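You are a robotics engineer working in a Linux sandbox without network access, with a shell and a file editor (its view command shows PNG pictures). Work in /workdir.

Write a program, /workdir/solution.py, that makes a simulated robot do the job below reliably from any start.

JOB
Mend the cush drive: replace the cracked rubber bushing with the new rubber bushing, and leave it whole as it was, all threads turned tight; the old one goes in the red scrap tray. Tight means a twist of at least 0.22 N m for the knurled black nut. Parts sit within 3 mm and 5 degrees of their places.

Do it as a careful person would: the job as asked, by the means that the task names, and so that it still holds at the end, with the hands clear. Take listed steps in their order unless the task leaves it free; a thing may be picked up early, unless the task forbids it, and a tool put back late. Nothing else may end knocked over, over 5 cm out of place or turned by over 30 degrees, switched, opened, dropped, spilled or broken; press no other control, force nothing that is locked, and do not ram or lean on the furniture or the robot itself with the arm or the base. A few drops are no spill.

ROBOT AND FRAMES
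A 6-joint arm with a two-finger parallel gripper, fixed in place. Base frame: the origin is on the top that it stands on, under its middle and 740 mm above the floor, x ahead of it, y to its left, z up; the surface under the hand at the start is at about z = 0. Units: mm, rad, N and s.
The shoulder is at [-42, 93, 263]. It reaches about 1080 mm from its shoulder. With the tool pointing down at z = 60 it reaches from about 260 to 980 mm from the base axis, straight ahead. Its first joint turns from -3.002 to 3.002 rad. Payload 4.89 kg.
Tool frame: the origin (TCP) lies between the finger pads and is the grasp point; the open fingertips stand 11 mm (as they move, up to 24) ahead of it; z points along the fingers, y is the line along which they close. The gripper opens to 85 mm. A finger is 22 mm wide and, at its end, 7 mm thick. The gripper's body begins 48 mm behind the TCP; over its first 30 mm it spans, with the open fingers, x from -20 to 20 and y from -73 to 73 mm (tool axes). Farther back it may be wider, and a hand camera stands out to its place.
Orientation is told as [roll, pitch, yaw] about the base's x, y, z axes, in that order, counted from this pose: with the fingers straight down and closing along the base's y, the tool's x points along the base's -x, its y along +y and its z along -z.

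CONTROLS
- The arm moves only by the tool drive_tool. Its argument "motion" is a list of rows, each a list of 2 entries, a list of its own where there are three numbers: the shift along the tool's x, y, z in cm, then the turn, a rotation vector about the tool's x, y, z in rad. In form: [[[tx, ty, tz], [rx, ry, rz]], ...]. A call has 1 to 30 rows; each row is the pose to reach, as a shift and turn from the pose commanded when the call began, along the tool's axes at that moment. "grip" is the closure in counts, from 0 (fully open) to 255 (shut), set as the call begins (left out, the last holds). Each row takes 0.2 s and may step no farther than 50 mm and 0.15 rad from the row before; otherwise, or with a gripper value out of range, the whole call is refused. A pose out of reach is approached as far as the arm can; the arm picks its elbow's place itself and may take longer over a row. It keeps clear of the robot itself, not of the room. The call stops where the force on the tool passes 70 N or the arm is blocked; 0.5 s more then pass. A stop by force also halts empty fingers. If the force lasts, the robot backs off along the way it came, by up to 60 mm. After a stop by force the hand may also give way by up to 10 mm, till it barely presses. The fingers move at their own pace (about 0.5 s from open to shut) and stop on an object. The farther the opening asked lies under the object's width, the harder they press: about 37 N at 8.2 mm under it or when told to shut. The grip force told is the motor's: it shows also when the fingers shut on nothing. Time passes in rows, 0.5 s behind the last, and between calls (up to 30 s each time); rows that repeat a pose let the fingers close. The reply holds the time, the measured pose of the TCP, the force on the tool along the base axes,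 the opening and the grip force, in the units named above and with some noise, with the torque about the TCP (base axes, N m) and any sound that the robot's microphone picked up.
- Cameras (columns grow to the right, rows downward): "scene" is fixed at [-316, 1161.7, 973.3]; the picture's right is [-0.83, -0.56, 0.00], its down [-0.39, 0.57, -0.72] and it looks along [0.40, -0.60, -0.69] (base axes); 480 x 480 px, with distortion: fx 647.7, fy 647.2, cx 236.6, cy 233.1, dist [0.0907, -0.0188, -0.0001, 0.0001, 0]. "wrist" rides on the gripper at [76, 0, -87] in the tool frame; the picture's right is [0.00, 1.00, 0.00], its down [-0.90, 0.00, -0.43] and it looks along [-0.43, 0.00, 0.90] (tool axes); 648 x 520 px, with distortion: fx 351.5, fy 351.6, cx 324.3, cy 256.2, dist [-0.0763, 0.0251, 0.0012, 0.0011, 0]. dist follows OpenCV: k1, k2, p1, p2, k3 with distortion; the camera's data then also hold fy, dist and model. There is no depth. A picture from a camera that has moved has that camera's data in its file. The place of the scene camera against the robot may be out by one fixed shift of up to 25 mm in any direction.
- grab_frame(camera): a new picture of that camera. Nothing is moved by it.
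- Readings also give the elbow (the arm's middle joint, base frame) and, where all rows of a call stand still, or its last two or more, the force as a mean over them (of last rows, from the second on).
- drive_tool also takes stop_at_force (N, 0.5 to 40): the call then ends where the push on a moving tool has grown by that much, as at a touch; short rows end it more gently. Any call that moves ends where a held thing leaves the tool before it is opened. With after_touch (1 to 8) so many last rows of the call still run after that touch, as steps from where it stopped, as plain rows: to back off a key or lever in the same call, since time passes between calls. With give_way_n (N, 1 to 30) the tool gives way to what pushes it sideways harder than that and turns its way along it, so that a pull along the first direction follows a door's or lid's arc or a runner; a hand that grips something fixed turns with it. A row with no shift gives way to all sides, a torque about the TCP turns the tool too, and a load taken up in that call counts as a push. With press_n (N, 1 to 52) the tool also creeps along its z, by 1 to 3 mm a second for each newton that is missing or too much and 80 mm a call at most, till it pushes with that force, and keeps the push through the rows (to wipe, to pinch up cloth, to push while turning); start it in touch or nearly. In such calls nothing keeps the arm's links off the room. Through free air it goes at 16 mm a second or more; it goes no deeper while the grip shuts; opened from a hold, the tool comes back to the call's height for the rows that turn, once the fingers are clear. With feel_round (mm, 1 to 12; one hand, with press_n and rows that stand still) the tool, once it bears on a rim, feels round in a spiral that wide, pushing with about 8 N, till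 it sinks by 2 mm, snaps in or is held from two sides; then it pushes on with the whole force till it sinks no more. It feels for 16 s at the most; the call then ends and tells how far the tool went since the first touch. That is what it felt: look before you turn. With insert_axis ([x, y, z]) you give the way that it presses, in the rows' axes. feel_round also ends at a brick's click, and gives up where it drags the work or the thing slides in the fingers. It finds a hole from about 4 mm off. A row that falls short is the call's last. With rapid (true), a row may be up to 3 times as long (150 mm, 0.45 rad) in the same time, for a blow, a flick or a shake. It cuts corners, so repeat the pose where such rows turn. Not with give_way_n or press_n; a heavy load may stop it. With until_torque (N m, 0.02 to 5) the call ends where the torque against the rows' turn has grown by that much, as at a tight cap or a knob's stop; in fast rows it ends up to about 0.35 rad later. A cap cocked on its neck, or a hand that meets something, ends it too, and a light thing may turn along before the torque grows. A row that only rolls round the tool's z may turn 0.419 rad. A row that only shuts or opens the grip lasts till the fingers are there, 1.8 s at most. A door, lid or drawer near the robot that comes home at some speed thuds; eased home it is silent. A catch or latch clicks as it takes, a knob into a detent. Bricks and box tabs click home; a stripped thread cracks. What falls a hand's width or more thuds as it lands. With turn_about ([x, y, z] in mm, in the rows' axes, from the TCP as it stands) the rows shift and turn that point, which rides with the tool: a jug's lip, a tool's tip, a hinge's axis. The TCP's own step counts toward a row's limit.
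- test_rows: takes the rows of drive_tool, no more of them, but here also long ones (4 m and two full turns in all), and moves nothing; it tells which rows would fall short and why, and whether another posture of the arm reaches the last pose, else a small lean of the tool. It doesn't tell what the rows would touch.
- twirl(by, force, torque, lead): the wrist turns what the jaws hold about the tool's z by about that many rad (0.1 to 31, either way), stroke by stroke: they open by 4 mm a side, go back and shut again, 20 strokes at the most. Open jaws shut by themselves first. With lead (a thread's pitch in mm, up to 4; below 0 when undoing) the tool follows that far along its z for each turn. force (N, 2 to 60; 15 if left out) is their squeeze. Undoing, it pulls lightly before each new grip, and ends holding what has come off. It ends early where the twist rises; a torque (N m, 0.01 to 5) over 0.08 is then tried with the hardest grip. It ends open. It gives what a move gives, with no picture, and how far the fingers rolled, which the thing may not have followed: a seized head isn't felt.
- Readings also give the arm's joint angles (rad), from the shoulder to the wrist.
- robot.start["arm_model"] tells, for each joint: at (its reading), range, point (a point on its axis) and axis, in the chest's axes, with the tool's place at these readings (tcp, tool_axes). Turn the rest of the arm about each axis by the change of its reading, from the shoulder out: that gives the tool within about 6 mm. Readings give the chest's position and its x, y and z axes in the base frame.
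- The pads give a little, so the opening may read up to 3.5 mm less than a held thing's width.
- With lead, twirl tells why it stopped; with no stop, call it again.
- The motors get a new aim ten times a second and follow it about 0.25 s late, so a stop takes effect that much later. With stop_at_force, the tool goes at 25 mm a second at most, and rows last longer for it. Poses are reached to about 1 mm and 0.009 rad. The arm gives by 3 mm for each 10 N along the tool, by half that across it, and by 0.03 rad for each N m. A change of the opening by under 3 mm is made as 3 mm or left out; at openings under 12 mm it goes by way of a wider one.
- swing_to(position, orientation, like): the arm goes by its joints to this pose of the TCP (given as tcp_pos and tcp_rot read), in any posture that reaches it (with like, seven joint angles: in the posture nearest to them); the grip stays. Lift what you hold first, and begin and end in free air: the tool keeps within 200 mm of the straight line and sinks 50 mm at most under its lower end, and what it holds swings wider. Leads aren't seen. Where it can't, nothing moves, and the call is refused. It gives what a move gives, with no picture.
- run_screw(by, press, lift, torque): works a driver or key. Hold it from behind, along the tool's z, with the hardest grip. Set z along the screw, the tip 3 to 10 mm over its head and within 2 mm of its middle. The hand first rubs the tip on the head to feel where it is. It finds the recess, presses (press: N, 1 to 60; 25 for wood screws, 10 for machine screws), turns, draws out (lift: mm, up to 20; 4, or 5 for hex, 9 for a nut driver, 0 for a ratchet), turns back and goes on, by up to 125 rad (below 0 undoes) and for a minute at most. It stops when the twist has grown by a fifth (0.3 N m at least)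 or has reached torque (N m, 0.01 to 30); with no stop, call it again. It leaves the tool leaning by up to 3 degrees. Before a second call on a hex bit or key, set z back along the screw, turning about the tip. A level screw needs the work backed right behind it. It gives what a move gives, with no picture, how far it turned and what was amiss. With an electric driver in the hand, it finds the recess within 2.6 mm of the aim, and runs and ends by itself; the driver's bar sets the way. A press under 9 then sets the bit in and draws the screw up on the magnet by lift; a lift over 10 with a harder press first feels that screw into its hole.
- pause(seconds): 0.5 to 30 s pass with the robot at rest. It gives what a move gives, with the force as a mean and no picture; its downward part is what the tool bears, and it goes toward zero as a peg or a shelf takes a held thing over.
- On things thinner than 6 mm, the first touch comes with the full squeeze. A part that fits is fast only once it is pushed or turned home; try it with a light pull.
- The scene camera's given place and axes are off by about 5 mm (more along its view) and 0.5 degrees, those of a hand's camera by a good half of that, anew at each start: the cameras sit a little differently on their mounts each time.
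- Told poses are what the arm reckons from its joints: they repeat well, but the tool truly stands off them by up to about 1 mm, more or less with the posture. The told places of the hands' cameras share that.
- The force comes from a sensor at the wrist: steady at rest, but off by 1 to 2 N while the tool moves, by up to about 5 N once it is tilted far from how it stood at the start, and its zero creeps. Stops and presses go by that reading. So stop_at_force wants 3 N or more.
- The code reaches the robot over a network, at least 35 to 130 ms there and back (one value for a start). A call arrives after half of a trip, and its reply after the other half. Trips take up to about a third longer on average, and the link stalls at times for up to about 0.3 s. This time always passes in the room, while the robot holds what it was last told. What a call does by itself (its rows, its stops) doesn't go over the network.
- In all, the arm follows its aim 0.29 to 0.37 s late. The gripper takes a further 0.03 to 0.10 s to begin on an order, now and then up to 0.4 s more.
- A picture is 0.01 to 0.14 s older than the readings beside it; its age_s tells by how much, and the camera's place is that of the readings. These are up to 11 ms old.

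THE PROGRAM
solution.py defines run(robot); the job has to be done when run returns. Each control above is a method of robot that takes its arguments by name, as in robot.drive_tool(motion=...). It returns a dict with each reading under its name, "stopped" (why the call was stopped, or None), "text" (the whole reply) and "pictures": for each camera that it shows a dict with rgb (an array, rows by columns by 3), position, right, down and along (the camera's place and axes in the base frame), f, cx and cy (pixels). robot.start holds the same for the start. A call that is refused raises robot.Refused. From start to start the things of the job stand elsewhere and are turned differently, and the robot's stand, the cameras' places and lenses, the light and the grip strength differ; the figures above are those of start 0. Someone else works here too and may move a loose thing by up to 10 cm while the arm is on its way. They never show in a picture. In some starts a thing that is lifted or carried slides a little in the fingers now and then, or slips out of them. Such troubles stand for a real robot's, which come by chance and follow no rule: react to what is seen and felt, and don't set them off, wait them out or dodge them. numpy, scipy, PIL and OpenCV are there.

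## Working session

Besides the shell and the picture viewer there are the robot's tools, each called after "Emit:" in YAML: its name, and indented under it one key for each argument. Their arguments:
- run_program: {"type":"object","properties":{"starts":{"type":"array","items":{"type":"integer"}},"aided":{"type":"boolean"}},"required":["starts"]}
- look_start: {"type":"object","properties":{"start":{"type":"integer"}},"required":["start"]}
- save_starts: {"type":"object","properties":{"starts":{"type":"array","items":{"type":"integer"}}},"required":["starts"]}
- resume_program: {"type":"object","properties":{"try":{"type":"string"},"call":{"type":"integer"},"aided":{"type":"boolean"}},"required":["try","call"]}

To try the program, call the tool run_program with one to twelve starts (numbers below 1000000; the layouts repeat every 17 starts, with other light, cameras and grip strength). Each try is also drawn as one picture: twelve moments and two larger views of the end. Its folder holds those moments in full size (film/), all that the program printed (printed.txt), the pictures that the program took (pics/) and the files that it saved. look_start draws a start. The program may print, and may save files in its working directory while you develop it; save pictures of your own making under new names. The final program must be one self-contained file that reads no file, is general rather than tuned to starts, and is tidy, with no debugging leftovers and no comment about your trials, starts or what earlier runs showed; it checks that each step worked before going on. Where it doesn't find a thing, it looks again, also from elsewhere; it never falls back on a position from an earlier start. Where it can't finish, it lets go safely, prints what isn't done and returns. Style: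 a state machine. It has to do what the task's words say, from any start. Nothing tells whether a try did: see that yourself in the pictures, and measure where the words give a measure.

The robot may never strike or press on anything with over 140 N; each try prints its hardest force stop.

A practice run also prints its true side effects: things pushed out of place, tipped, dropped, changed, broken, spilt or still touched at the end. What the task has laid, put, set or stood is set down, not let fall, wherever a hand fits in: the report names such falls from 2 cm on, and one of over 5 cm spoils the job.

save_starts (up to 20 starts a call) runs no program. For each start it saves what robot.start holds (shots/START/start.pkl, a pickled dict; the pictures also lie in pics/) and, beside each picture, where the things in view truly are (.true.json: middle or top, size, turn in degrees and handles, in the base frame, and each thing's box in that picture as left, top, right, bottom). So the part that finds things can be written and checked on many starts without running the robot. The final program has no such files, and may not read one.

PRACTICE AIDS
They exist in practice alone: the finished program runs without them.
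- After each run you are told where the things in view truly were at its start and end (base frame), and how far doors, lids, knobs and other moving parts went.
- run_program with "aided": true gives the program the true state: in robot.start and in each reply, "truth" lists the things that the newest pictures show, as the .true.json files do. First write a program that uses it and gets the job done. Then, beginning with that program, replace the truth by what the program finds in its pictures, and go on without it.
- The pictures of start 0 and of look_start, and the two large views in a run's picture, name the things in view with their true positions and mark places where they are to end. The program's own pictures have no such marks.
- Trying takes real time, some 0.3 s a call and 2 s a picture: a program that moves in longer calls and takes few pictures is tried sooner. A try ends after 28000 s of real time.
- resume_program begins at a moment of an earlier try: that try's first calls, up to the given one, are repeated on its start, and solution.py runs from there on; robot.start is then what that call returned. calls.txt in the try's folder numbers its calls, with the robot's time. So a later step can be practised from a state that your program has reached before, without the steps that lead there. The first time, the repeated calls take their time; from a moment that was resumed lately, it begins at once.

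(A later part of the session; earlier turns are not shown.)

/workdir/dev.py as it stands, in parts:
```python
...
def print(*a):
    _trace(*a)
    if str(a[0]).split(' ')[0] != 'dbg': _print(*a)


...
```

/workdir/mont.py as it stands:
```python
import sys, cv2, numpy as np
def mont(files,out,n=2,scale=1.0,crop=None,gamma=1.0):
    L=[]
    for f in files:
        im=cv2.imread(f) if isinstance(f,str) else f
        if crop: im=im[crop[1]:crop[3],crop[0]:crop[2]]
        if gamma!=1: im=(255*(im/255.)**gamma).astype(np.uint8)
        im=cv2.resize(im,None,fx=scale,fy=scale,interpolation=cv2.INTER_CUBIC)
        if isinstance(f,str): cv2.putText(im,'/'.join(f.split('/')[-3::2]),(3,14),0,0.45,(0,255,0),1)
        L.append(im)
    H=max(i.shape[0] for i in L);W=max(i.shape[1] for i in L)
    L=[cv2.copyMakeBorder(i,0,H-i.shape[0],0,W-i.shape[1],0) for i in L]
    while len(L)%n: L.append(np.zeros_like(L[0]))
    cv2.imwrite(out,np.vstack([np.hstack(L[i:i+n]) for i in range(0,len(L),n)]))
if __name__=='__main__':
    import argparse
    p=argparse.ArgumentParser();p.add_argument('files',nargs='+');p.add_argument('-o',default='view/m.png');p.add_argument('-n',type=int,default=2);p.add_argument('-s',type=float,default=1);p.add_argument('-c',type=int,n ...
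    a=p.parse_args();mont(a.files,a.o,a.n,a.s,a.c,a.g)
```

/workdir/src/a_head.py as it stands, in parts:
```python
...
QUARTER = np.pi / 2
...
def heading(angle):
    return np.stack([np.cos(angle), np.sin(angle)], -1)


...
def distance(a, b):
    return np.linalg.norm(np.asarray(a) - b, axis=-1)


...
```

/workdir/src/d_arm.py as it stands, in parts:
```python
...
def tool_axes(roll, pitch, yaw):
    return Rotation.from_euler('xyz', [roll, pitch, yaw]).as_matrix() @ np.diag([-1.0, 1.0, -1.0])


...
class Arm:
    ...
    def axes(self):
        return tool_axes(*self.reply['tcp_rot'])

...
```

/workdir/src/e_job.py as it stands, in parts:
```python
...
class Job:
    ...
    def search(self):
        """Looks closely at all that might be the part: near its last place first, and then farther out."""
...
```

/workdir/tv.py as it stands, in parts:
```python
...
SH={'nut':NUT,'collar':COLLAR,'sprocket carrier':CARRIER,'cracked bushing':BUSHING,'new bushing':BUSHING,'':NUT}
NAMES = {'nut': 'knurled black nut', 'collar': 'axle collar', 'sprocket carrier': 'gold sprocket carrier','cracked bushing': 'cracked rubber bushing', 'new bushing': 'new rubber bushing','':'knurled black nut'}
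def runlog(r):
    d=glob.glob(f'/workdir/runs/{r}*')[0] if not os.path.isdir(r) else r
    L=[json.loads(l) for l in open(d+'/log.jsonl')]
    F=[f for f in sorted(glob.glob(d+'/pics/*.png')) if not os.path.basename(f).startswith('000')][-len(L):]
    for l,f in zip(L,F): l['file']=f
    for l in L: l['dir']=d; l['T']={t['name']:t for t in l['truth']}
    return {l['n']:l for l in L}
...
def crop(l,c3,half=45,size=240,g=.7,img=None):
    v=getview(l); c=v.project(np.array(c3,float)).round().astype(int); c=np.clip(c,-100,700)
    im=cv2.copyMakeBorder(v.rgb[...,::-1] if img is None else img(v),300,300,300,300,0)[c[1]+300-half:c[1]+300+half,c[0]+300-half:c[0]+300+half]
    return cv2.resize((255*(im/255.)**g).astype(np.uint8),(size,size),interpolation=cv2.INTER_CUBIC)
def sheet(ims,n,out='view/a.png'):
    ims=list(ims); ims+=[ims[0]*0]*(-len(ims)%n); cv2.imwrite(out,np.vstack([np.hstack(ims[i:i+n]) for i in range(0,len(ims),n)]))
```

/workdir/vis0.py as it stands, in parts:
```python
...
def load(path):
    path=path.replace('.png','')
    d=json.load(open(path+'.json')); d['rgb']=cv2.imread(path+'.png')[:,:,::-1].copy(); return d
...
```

View /workdir/view/a.png

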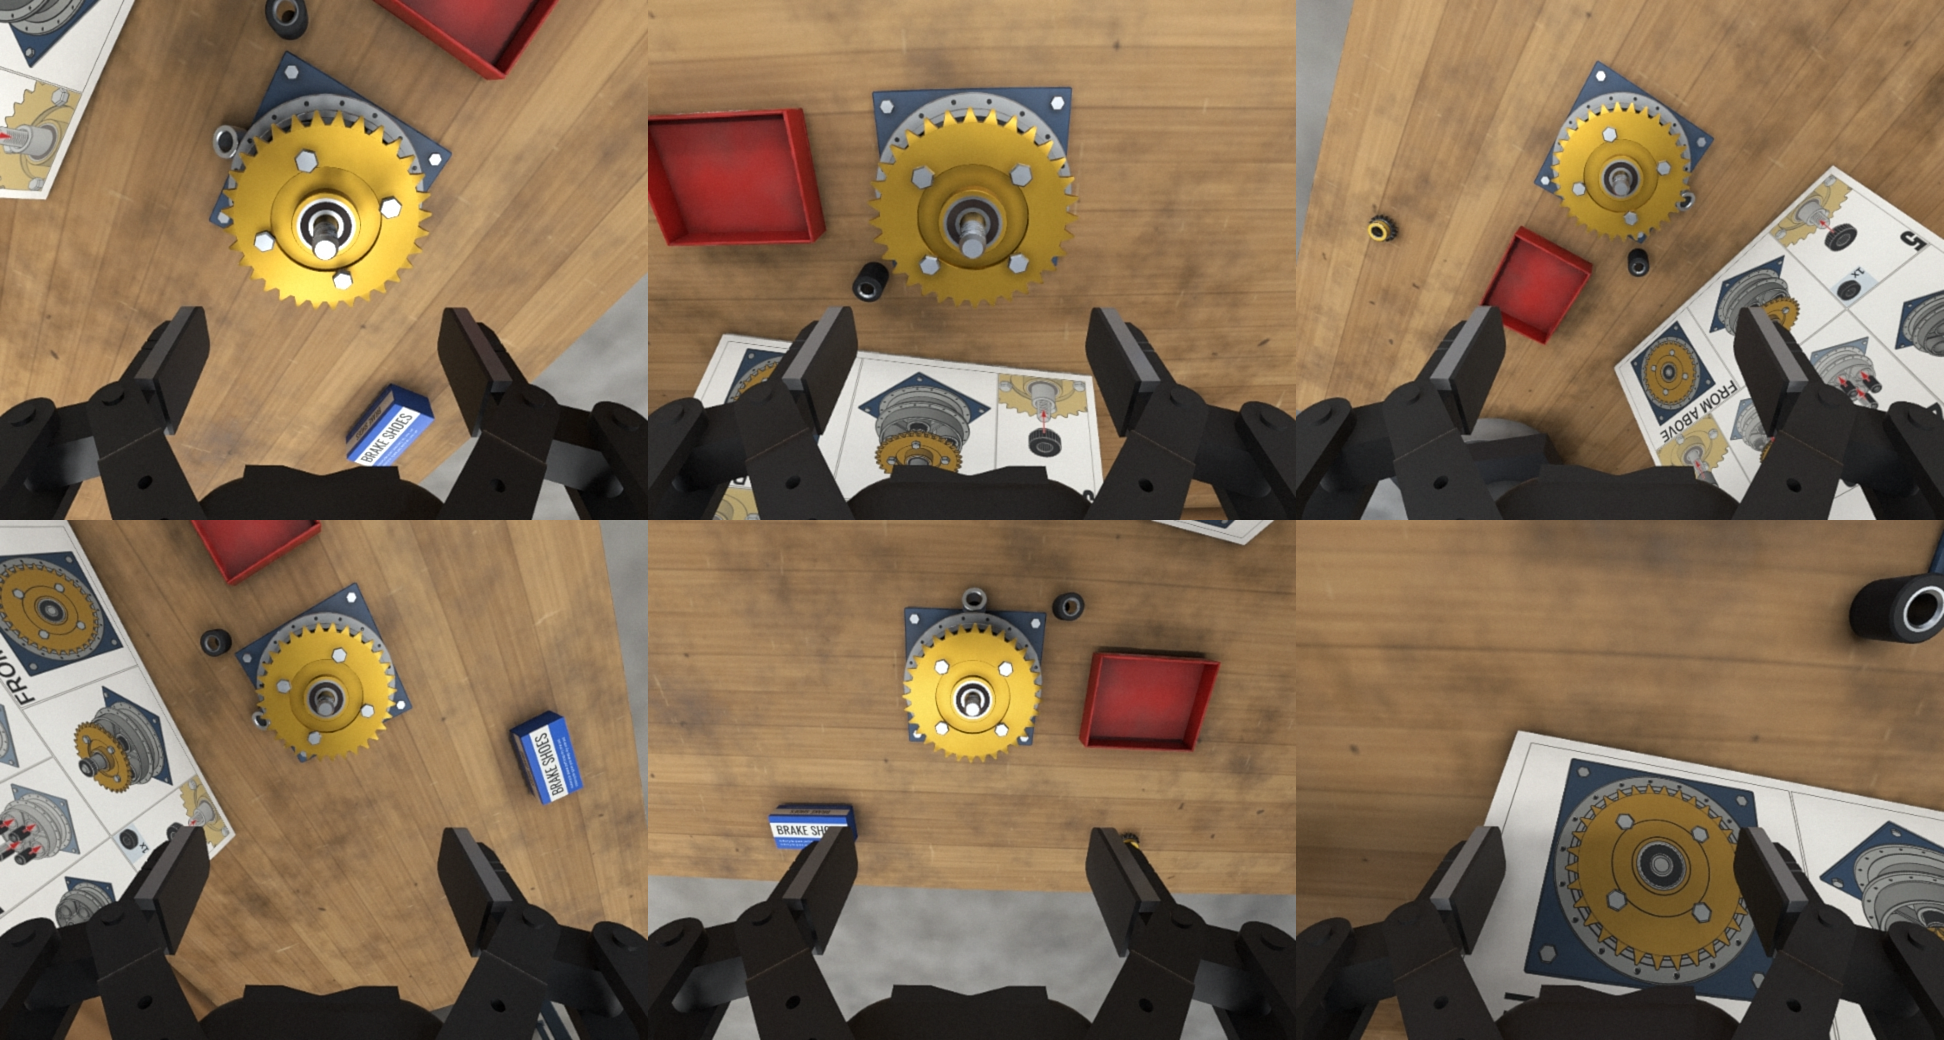

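```bash
cd /workdir; cat > /tmp/v2.py <<'E'
import sys; sys.path.insert(0,'/workdir')
from tv import *
import builtins,re
def runlog2(d):
    L=[json.loads(l) for l in open(d+'/log.jsonl')]
    out={}
    for l in L:
        f=glob.glob(d+f"/pics/{l['n']:03d}_{l['cam']}.png")
        if f: l['file']=f[0]; l['dir']=d; l['T']={t['name']:t for t in l['truth']}; out[l['n']]=l
    return out,L
if __name__=='__main__':
  for d in sorted(glob.glob('/workdir/runs/037*')):
    o,L=runlog2(d); F=sorted(glob.glob(d+'/pics/*.png'))
    print(d,len(L),len(o),len(F),[l['n'] for l in L[:5]],[os.path.basename(f) for f in F[:7]])
E
python3 /tmp/v2.py
```

```text
/workdir/runs/037_start30 216 40 219 [2, 6, 8, 10, 13] ['000_scene.png', '000_wrist.png', '002_wrist.png', '007_wrist.png', '009_wrist.png', '012_wrist.png', '015_wrist.png']
/workdir/runs/037_start31 137 36 139 [2, 6, 8, 10, 13] ['000_scene.png', '000_wrist.png', '002_wrist.png', '007_wrist.png', '009_wrist.png', '012_wrist.png', '015_wrist.png']
/workdir/runs/037_start33 335 65 337 [2, 6, 8, 10, 13] ['000_scene.png', '000_wrist.png', '002_wrist.png', '007_wrist.png', '009_wrist.png', '012_wrist.png', '015_wrist.png']
/workdir/runs/037_start35 132 46 134 [2, 6, 8, 10, 13] ['000_scene.png', '000_wrist.png', '002_wrist.png', '007_wrist.png', '009_wrist.png', '011_wrist.png', '015_wrist.png']
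/workdir/runs/037_start37 258 52 260 [2, 6, 8, 10, 13] ['000_scene.png', '000_wrist.png', '002_wrist.png', '007_wrist.png', '009_wrist.png', '012_wrist.png', '015_wrist.png']
/workdir/runs/037_start39 163 48 165 [2, 6, 8, 10, 13] ['000_scene.png', '000_wrist.png', '002_wrist.png', '007_wrist.png', '009_wrist.png', '012_wrist.png', '015_wrist.png']
/workdir/runs/037_start40 255 31 259 [2, 6, 8, 10, 13] ['000_scene.png', '000_wrist.png', '002_wrist.png', '007_wrist.png', '009_wrist.png', '012_wrist.png', '015_wrist.png']
/workdir/runs/037_start44 204 38 207 [2, 6, 8, 10, 13] ['000_scene.png', '000_wrist.png', '002_wrist.png', '007_wrist.png', '009_wrist.png', '012_wrist.png', '015_wrist.png']
/workdir/runs/037_start45 245 68 247 [3, 7, 9, 11, 14] ['000_scene.png', '000_wrist.png', '003_wrist.png', '008_wrist.png', '010_wrist.png', '013_wrist.png', '016_wrist.png']
/workdir/runs/037_start46 168 20 170 [2, 6, 8, 10, 13] ['000_scene.png', '000_wrist.png', '002_wrist.png', '007_wrist.png', '009_wrist.png', '012_wrist.png', '015_wrist.png']
```

```bash
cd /workdir; python3 - <<'E'
s=open('tv.py').read()
old=s[s.index("    F=[f for f in sorted(glob.glob(d+'/pics/*.png'))"):s.index("    for l in L: l['dir']=d")]
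new='''    F=sorted([f for f in glob.glob(d+'/pics/*.png') if not os.path.basename(f).startswith('000')],key=lambda f:int(os.path.basename(f).split('_')[0]))
    k=0
    for l in L:
        while k<len(F):
            f=F[k]; k+=1
            if l['cam'] not in os.path.basename(f): continue
            if l['cam']=='scene': l['file']=f; break
            j=json.load(open(f[:-4]+'.json'))
            if distance(np.array(l['tcp'])+tool_axes(*l['rot'])@[76,0,-87],j['position'])<15: l['file']=f; break
    L=[l for l in L if 'file' in l]
'''
open('tv.py','w').write(s.replace(old,new))
E
cat > /tmp/v2.py <<'E'
import sys; sys.path.insert(0,'/workdir')
from tv import *
import builtins,re
# all close looks at lying parts that were followed by a tip-over, with the width at which the fingers shut
rows=[]
for d in sorted(glob.glob('/workdir/runs/03[2-7]*')):
    if not os.path.exists(d+'/log.jsonl'): continue
    T=open(d+'/trace.txt').read().split('\n'); L=None
    for i,l in enumerate(T):
        if l.startswith('== TIP_OVER'):
            pics=[x for x in T[max(0,i-8):i] if ' PIC' in x]
            if not pics: continue
            n=int(pics[-1].split()[0]); mo=[x for x in T[max(0,i-8):i] if 'make_out' in x]
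            if not mo or 'LYING' not in mo[-1]: continue
            g=[x for x in T[i:i+9] if "'grip': 255" in x]
            if not g: continue
            w=float(re.search(r' w(\S+)',g[0]).group(1)); yaw=json.loads(re.search(r' r(\[.*?\])',g[0]).group(1))[2]
            L=L or runlog(d)
            if n in L: rows.append((d,n,L[n],w,yaw))
pickle.dump(rows,open('/tmp/lying.pkl','wb'))
import collections
print(collections.Counter((r[2]['part'],round(r[3])) for r in rows))
E
python3 /tmp/v2.py
```

```text
Counter({('collar', 18): 32, ('collar', 25): 7, ('nut', 34): 7, ('new bushing', 28): 4, ('new bushing', 27): 4, ('collar', 26): 3})
```

```bash
cd /workdir; cat > /tmp/v3.py <<'E'
import sys; sys.path.insert(0,'/workdir')
from tv import *
rows=pickle.load(open('/tmp/lying.pkl','rb'))
C=[r for r in rows if r[2]['part']=='collar']
bad=[r for r in C if r[3]<21]; good=[r for r in C if r[3]>21]
seen=set(); sel=[]
for r in bad:
    k=(r[0],)
    if sum(s[0]==r[0] for s in sel)<3: sel.append(r)
ims=[]
for r in sel[:10]+good[:6]:
    l=r[2]; c=l['T']['axle collar']['centre']; print(r[0][-11:],r[1],r[3],round(np.degrees(r[4])),round(np.degrees(l['rot'][2])),l['T']['axle collar']['yaw'])
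    ims.append(crop(l,c,40,240)); ims.append(crop(l,c,40,240,1,lambda v:np.repeat((v.plain*255).astype(np.uint8)[...,None],3,2)))
sheet(ims,8)
E
python3 /tmp/v3.py
```

```text
Traceback (most recent call last):
  File "/tmp/v3.py", line 12, in <module>
    l=r[2]; c=l['T']['axle collar']['centre']; print(r[0][-11:],r[1],r[3],round(np.degrees(r[4])),round(np.degrees(l['rot'][2])),l['T']['axle collar']['yaw'])
              ~~~~~~^^^^^^^^^^^^^^^
KeyError: 'axle collar'
```

View /workdir/view/a.png

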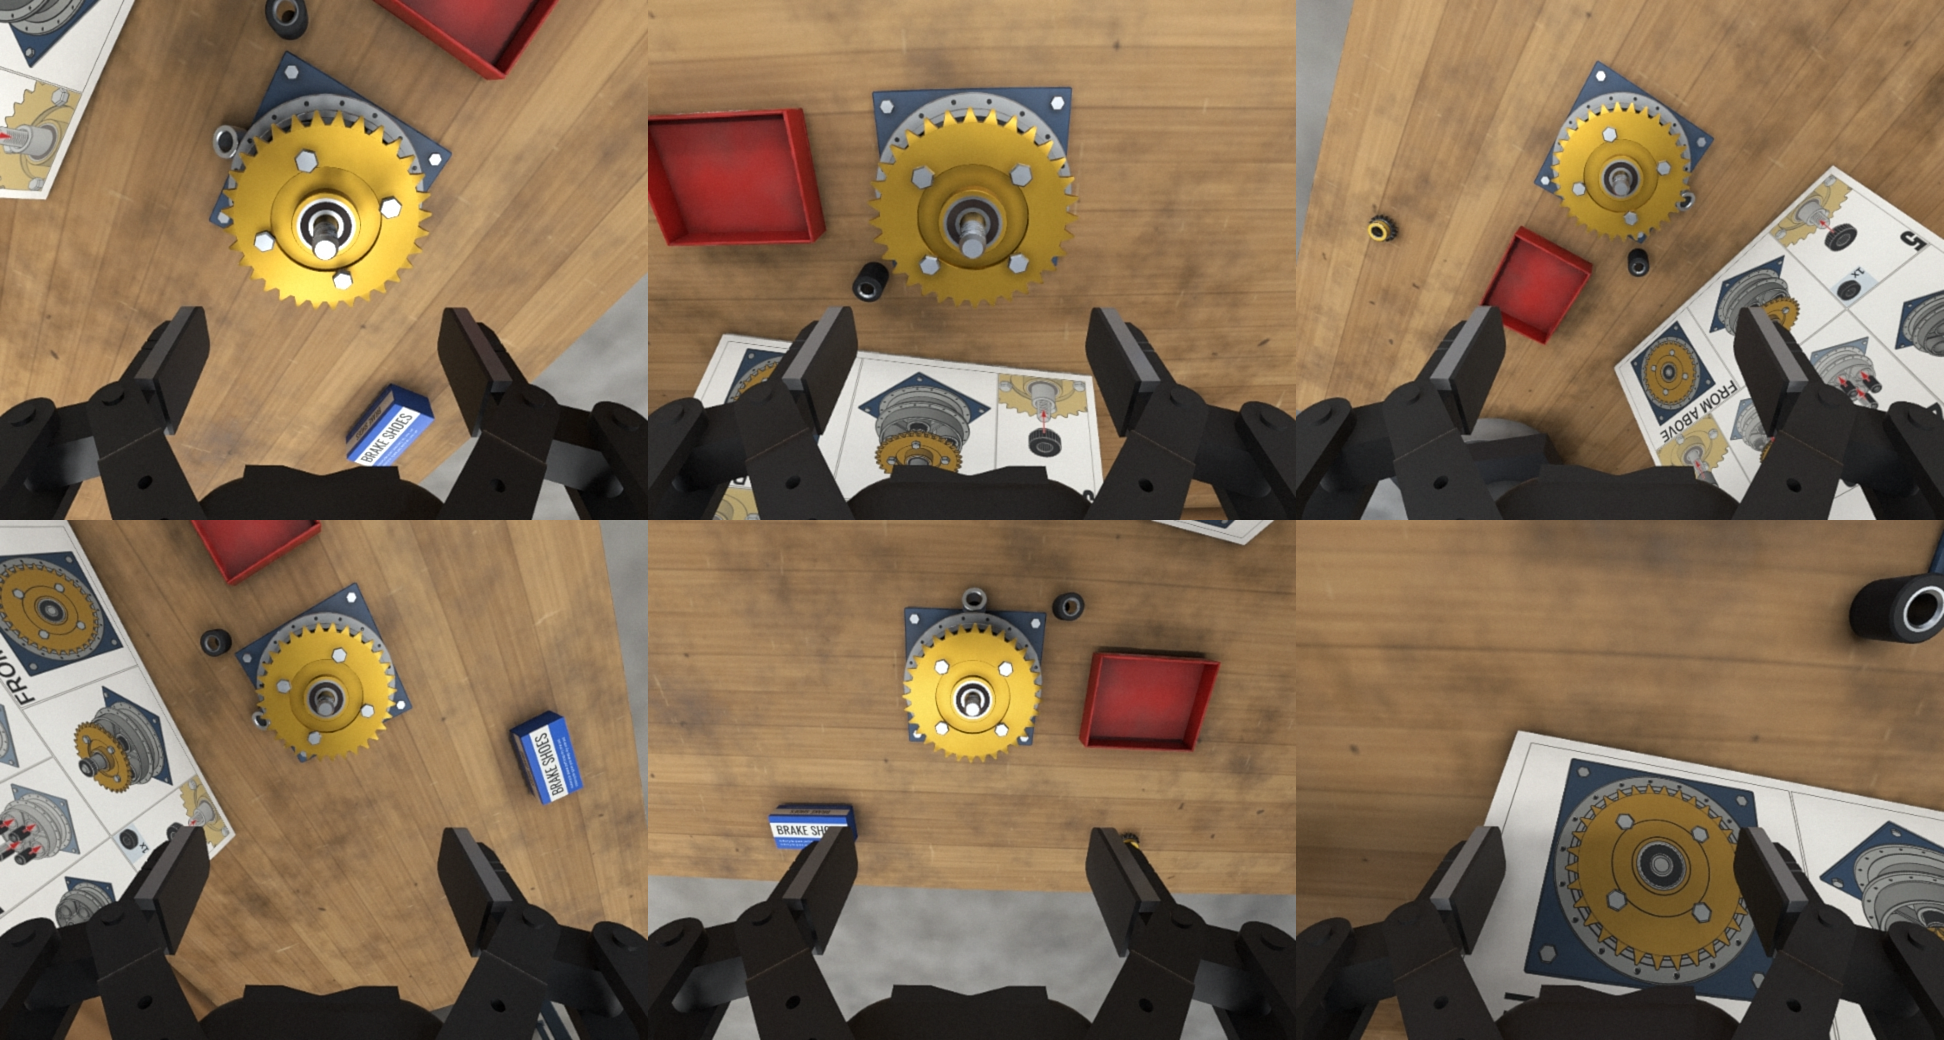

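```bash
cd /workdir; sed -i "s/c=l\['T'\]\['axle collar'\]\['centre'\]; print(.*/c=[*l['tcp'][:2],13]; print(r[0][-11:],r[1],r[3],round(np.degrees(r[4])),round(np.degrees(l['rot'][2])))/" /tmp/v3.py; python3 /tmp/v3.py
```

```text
036_start44 421 17.9 -10 56
036_start44 465 17.9 130 71
036_start44 507 17.9 -50 56
037_start37 194 18.0 -60 45
037_start37 237 18.0 -50 60
037_start37 281 18.0 -70 29
037_start40 663 18.0 170 93
037_start40 708 18.0 -40 48
037_start40 753 18.0 150 33
036_start40 380 25.2 60 -27
036_start44 892 26.0 -150 116
036_start45 380 25.6 20 12
037_start30 243 25.2 -90 160
037_start31 277 25.2 50 137
037_start37 498 25.2 40 -30
```

View /workdir/view/a.png

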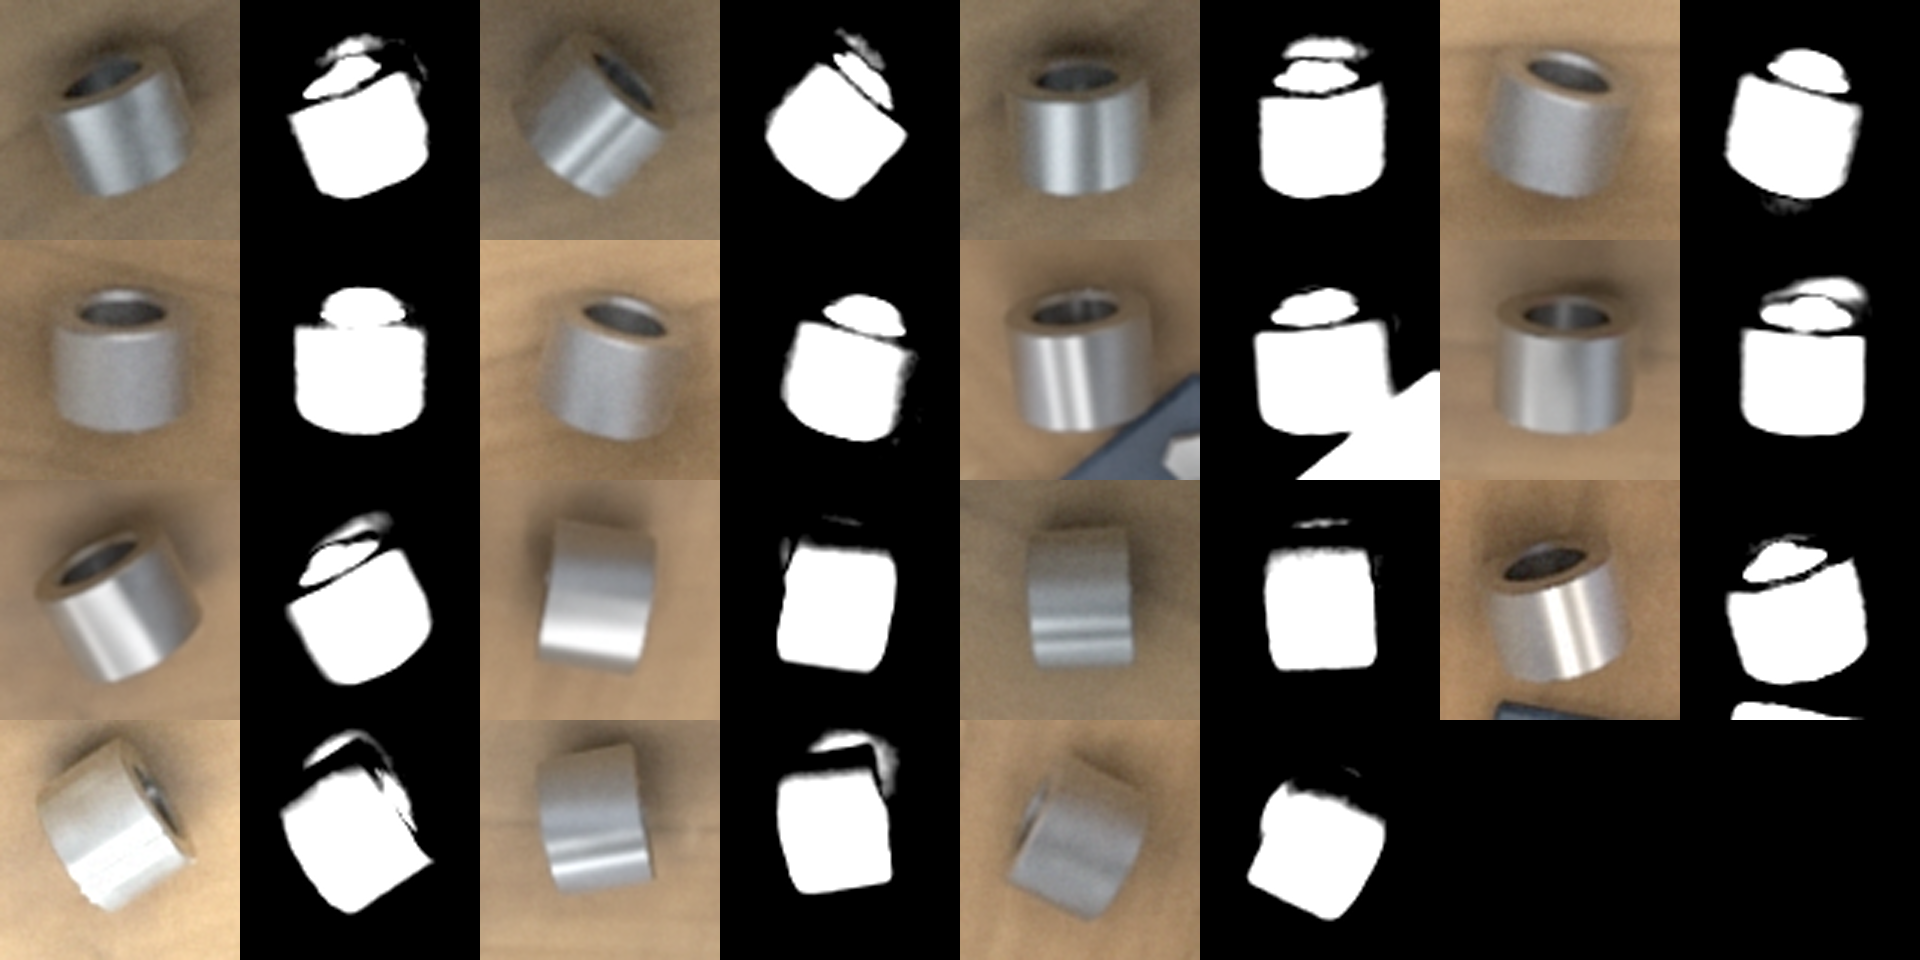

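```bash
cd /workdir; cat /tmp/a8.py | head -40; python3 /tmp/a8.py 034 035 2>&1 | cut -c1-200 | head -20; python3 - <<'E'
import pickle,numpy as np
s=pickle.load(open('/workdir/shots/0/start.pkl','rb')); m=s['arm_model']
for k,v in m.items(): print(k,v)
E
```

```text
import sys; sys.path.insert(0,'/workdir')
from tv import *
pivot=np.array([60.,0])
def links(tcp,axes):
    W=tcp-242*axes[:,2]; x,y=W[:2]-pivot; b=np.arctan2(y,x)-np.arcsin(134/np.hypot(x,y)); n=np.array([-np.sin(b),np.cos(b),0])
    a5=np.cross(axes[:,2],n); a5/=np.linalg.norm(a5)
    if a5@[np.cos(b),np.sin(b),0]<0 and axes[2,2]<0: a5=-a5
    return W,W-100*a5-127*n
for d in sorted(sum([glob.glob(f'runs/{p}*') for p in sys.argv[1:]],[])):
    L=runlog(d); ls=list(L.values()); T={}
    for l in ls[:9]: T.update(l['T'])
    ax=np.array(ls[8]['axle']); yaw=np.radians(T['gold sprocket carrier']['yaw']); A=np.array([heading(yaw),heading(yaw+QUARTER)])
    f=lambda p:np.r_[A@(np.array(p[:2])-ax),p[2]].round().astype(int).tolist()
    M=[json.loads(x) for x in open(d+'/moves.jsonl')]
    for name in ('leaflet','red scrap tray','blue brake shoes box','small yellow marked gear'):
        first=None; ok=0; shown=0
        for l in ls:
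            c=[t for t in l['truth'] if t['name']==name and 'centre' in t]
            if not c: continue
            c=np.array(c[0]['centre'])
            if first is None: first=c
            if distance(c,first)>1.5:
                mv=[m for m in M if ok<=m['n']<=l['n']]; m=min(mv,key=lambda m:m['tcp'][2]+(0 if name!='leaflet' else -f(m['tcp'])[1]*.5))
                print(d[5:],name[:9],f(first),'by',round(distance(c,first)),'calls',ok,l['n'],m['state'],'tcp',f(m['tcp']),'yaw',round((np.degrees(m['rot'][2]-yaw)+180)%360-180),'lean',m['rot'][1],'w',m['w'],[f(x) for x in links(np.array(m['tcp']),tool_axes(*m['rot']))] if name=='leaflet' else '')
                shown+=1; first=c
                if shown>=2: break
            ok=l['n']
034_start28 red scrap [210, -15, 15] by 4 calls 101 117 TAKE_OUT tcp [144, 117, 103] yaw -108 lean -0.005 w 56.4 
034_start28 red scrap [214, -13, 15] by 2 calls 141 158 PARK tcp [-20, -200, 59] yaw 135 lean 0.0 w 42.3 
at [0.83235, 0.23562, 0.0, 1.54113, 1.77727, 1.56992, 0.83392]
range [[-2.96706, 2.96706], [-1.65806, 1.95477], [0.0, 0.0], [0.03491, 2.86234], [-1.15192, 4.76475], [-2.96706, 2.96706], [-3.05433, 3.05433]]
point [[60.0, 0.0, 0.0], [-42.0, 92.9, 0.0], [-42.0, 92.9, 0.0], [121.6, 78.1, 413.3], [379.9, 361.8, 333.1], [286.0, 447.3, 333.1], [353.3, 521.4, 233.2]]
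axis [[0.0, 0.0, 1.0], [-0.7395, 0.6732, 0.0], [0.0, 0.0, 0.0], [-0.7395, 0.6732, 0.0], [0.7395, -0.6732, 0.0], [-0.6732, -0.7395, -0.0005], [-0.0003, 0.0009, -1.0]]
slides [False, False, False, False, False, False, False]
tcp [353.3, 521.5, 91.1]
tool_axes [[-1.0, 0.0016, 0.0003], [0.0016, 1.0, 0.0009], [-0.0003, 0.0009, -1.0]]
```

```bash
cd /workdir; cat > /tmp/a9.py <<'E'
import sys; sys.path.insert(0,'/workdir')
from tv import *
pivot=np.array([60.,0])
def links(tcp,axes):
    W=tcp-242*axes[:,2]; x,y=W[:2]-pivot; b=np.arctan2(y,x)-np.arcsin(134/np.hypot(x,y)); n=np.array([-np.sin(b),np.cos(b),0])
    a5=np.cross(axes[:,2],n); a5/=np.linalg.norm(a5)
    return np.array([W,W-100*a5,W-100*a5-127*n])
def dist(P,t):
    c=np.array(t['centre']); y=np.radians(t['yaw']); u,v=heading(y),heading(y+QUARTER)
    a=(P[:,:2]-c[:2])@u; b=abs((P[:,:2]-c[:2])@v); z=P[:,2]
    s=np.clip(((b-96)*-96+z*265)/(96**2+265**2),0,1); d=np.hypot(b-96*(1-s),z-265*s)*np.where(b<96*(1-z/265),-1,1)
    return np.where(abs(a)>210,np.hypot(np.maximum(d,0),abs(a)-210),d)
out=[]
for d in sorted(sum([glob.glob(f'runs/{p}*') for p in sys.argv[1:]],[])):
    if not os.path.exists(d+'/moves.jsonl'): continue
    ls=[json.loads(l) for l in open(d+'/log.jsonl')]; M=[json.loads(x) for x in open(d+'/moves.jsonl')]
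    S=[(l['n'],t) for l in ls for t in l['truth'] if t['name']=='leaflet']
    for (n0,t0),(n1,t1) in zip(S,S[1:]):
        mv=[m for m in M if n0<m['n']<n1]
        if not mv: continue
        D=[dist(links(np.array(m['tcp']),tool_axes(*m['rot'])),t0) for m in mv]; k=int(np.argmin([x.min() for x in D])); m=mv[k]
        if D[k].min()<85 and t0['tilt']<3: out.append((round(D[k].min()),d[5:],m['n'],m['state'],m['part'][:6],D[k].round().tolist(),'z',m['tcp'][2],'lean',m['rot'][1],'moved',round(distance(np.array(t0['centre']),t1['centre'])),t1['yaw']-t0['yaw'],'after',dist(links(np.array(m['tcp']),tool_axes(*m['rot'])),t1).round().tolist()))
for o in sorted(out): print(*o)
E
python3 /tmp/a9.py 03 | cut -c1-170 | head -50
```

```text
-14 037_start33 1087 TIP_OVER nut [41.0, 89.0, -14.0] z 24.0 lean 1.121 moved 37 -6.0 after [90.0, 140.0, 31.0]
-13 036_start47 218 TIP_OVER new bu [45.0, 94.0, -13.0] z 30.4 lean 0.789 moved 29 6.0 after [74.0, 131.0, 31.0]
-13 037_start46 205 TIP_OVER nut [82.0, 106.0, -13.0] z 22.9 lean 1.124 moved 50 -2.0 after [132.0, 153.0, 34.0]
-2 037_start40 811 TIP_OVER collar [62.0, 108.0, -2.0] z 25.5 lean 0.789 moved 17 -3.0 after [86.0, 131.0, 20.0]
6 037_start46 504 PICK_UP nut [110.0, 124.0, 6.0] z 24.0 lean 0.002 moved 9 1.0 after [119.0, 135.0, 17.0]
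8 037_start45 661 TIP_OVER nut [54.0, 112.0, 8.0] z 38.7 lean 1.121 moved 26 2.0 after [75.0, 135.0, 33.0]
9 037_start31 550 PICK_UP nut [117.0, 128.0, 9.0] z 24.0 lean -0.002 moved 9 1.0 after [125.0, 137.0, 19.0]
12 037_start46 541 TIP_OVER nut [75.0, 107.0, 12.0] z 26.0 lean -0.424 moved 16 3.0 after [94.0, 130.0, 17.0]
22 037_start46 502 PICK_UP nut [116.0, 130.0, 22.0] z 44.2 lean 0.002 moved 1 0.0 after [117.0, 131.0, 23.0]
23 037_start31 547 PICK_UP nut [124.0, 135.0, 23.0] z 44.2 lean -0.002 moved 0 0.0 after [124.0, 135.0, 23.0]
26 037_start33 678 TIP_OVER nut [75.0, 128.0, 26.0] z 26.2 lean -0.419 moved 0 0.0 after [75.0, 128.0, 26.0]
27 036_start39 305 TIP_OVER new bu [27.0, 123.0, 185.0] z 30.8 lean 0.787 moved 0 0.0 after [27.0, 123.0, 185.0]
27 037_start33 430 TIP_OVER nut [76.0, 129.0, 27.0] z 26.7 lean -0.415 moved 0 0.0 after [76.0, 129.0, 27.0]
29 037_start44 537 FISH_OUT collar [102.0, 139.0, 29.0] z 33.4 lean 0.002 moved 2 0.0 after [104.0, 141.0, 31.0]
31 037_start33 759 TIP_OVER nut [79.0, 129.0, 31.0] z 26.4 lean -0.417 moved 0 0.0 after [79.0, 129.0, 31.0]
37 036_start44 389 FISH_OUT collar [109.0, 147.0, 37.0] z 21.3 lean 0.0 moved 3 0.0 after [112.0, 149.0, 40.0]
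45 037_start33 1114 FISH_OUT nut [83.0, 124.0, 45.0] z 67.7 lean 0.002 moved 14 -3.0 after [103.0, 140.0, 48.0]
47 037_start31 292 TIP_OVER collar [165.0, 135.0, 47.0] z 25.3 lean 0.787 moved 4 -1.0 after [168.0, 142.0, 47.0]
51 037_start33 1005 TIP_OVER nut [102.0, 152.0, 51.0] z 32.0 lean -0.351 moved 0 0.0 after [102.0, 152.0, 51.0]
55 037_start33 296 TIP_OVER nut [108.0, 161.0, 55.0] z 24.2 lean 0.789 moved 0 0.0 after [108.0, 161.0, 55.0]
55 037_start44 503 PICK_UP collar [117.0, 160.0, 55.0] z 25.6 lean -0.005 moved 0 0.0 after [117.0, 160.0, 55.0]
56 037_start45 687 FISH_OUT nut [75.0, 131.0, 56.0] z 73.3 lean 0.002 moved 25 -7.0 after [93.0, 143.0, 57.0]
57 035_start31 172 PICK_UP new bu [174.0, 176.0, 57.0] z 33.7 lean -0.002 moved 0 0.0 after [174.0, 176.0, 57.0]
57 037_start33 725 TIP_OVER nut [57.0, 85.0, 80.0] z 93.0 lean 0.766 moved 0 0.0 after [57.0, 85.0, 80.0]
61 037_start44 136 FISH_OUT collar [127.0, 168.0, 61.0] z 22.1 lean -0.002 moved 0 0.0 after [127.0, 168.0, 61.0]
63 037_start44 500 PICK_UP collar [124.0, 167.0, 63.0] z 48.6 lean 0.004 moved 0 0.0 after [124.0, 167.0, 63.0]
67 037_start31 350 FISH_OUT collar [188.0, 186.0, 67.0] z 26.2 lean -0.003 moved 0 0.0 after [188.0, 186.0, 67.0]
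67 037_start45 807 FISH_OUT nut [93.0, 141.0, 67.0] z 78.7 lean 0.005 moved 5 -360.0 after [93.0, 141.0, 69.0]
68 035_start31 170 PICK_UP new bu [183.0, 186.0, 68.0] z 61.5 lean -0.002 moved 0 0.0 after [183.0, 186.0, 68.0]
69 034_start29 82 PARK collar [191.0, 188.0, 69.0] z 26.0 lean 0.004 moved 0 0.0 after [191.0, 188.0, 69.0]
69 036_start44 1008 TIP_OVER nut [145.0, 183.0, 69.0] z 27.2 lean -0.417 moved 0 0.0 after [145.0, 183.0, 69.0]
69 036_start47 329 TIP_OVER new bu [69.0, 161.0, 200.0] z 31.4 lean 0.79 moved 0 0.0 after [69.0, 161.0, 200.0]
70 037_start44 642 FISH_OUT collar [146.0, 181.0, 70.0] z 22.3 lean -0.002 moved 0 0.0 after [146.0, 181.0, 70.0]
71 037_start30 819 TIP_OVER nut [150.0, 184.0, 71.0] z 26.6 lean -0.421 moved 0 0.0 after [150.0, 184.0, 71.0]
72 035_start34 284 TIP_OVER new bu [72.0, 169.0, 191.0] z 33.6 lean 0.792 moved 0 0.0 after [72.0, 169.0, 191.0]
72 037_start33 356 FISH_OUT nut [117.0, 170.0, 72.0] z 21.5 lean 0.004 moved 2 0.0 after [118.0, 172.0, 74.0]
74 037_start30 738 TIP_OVER nut [153.0, 187.0, 74.0] z 27.0 lean -0.421 moved 0 0.0 after [153.0, 187.0, 74.0]
75 036_start40 387 TIP_OVER collar [178.0, 189.0, 75.0] z 27.8 lean -0.349 moved 0 0.0 after [178.0, 189.0, 75.0]
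76 037_start31 542 REVIEW nut [143.0, 153.0, 76.0] z 98.9 lean 0.002 moved 0 0.0 after [143.0, 153.0, 76.0]
76 037_start46 497 REVIEW nut [135.0, 149.0, 76.0] z 98.5 lean 0.002 moved 0 0.0 after [135.0, 149.0, 76.0]
76 037_start46 499 PICK_UP nut [135.0, 149.0, 76.0] z 98.6 lean 0.002 moved 0 0.0 after [135.0, 149.0, 76.0]
77 037_start31 544 PICK_UP nut [143.0, 154.0, 77.0] z 99.0 lean 0.002 moved 0 0.0 after [143.0, 154.0, 77.0]
77 037_start33 255 FISH_OUT nut [116.0, 173.0, 77.0] z 24.7 lean -0.005 moved 0 0.0 after [116.0, 173.0, 77.0]
79 037_start33 1110 REVIEW nut [79.0, 110.0, 80.0] z 98.7 lean 0.002 moved 26 -7.0 after [103.0, 138.0, 76.0]
79 037_start45 803 REVIEW nut [104.0, 147.0, 79.0] z 98.9 lean -0.002 moved 18 0.0 after [104.0, 147.0, 84.0]
79 037_start46 596 FISH_OUT nut [102.0, 165.0, 79.0] z 64.9 lean -0.003 moved 0 0.0 after [102.0, 165.0, 79.0]
80 037_start44 272 PARK collar [167.0, 194.0, 80.0] z 23.5 lean -0.002 moved 0 0.0 after [167.0, 194.0, 80.0]
82 037_start44 609 PICK_UP collar [168.0, 196.0, 82.0] z 26.4 lean 0.0 moved 0 0.0 after [168.0, 196.0, 82.0]
83 037_start44 308 TIP_OVER collar [161.0, 198.0, 83.0] z 25.8 lean 0.788 moved 0 0.0 after [161.0, 198.0, 83.0]
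83 037_start46 79 PARK collar [208.0, 202.0, 83.0] z 26.3 lean 0.0 moved 0 0.0 after [208.0, 202.0, 83.0]
```

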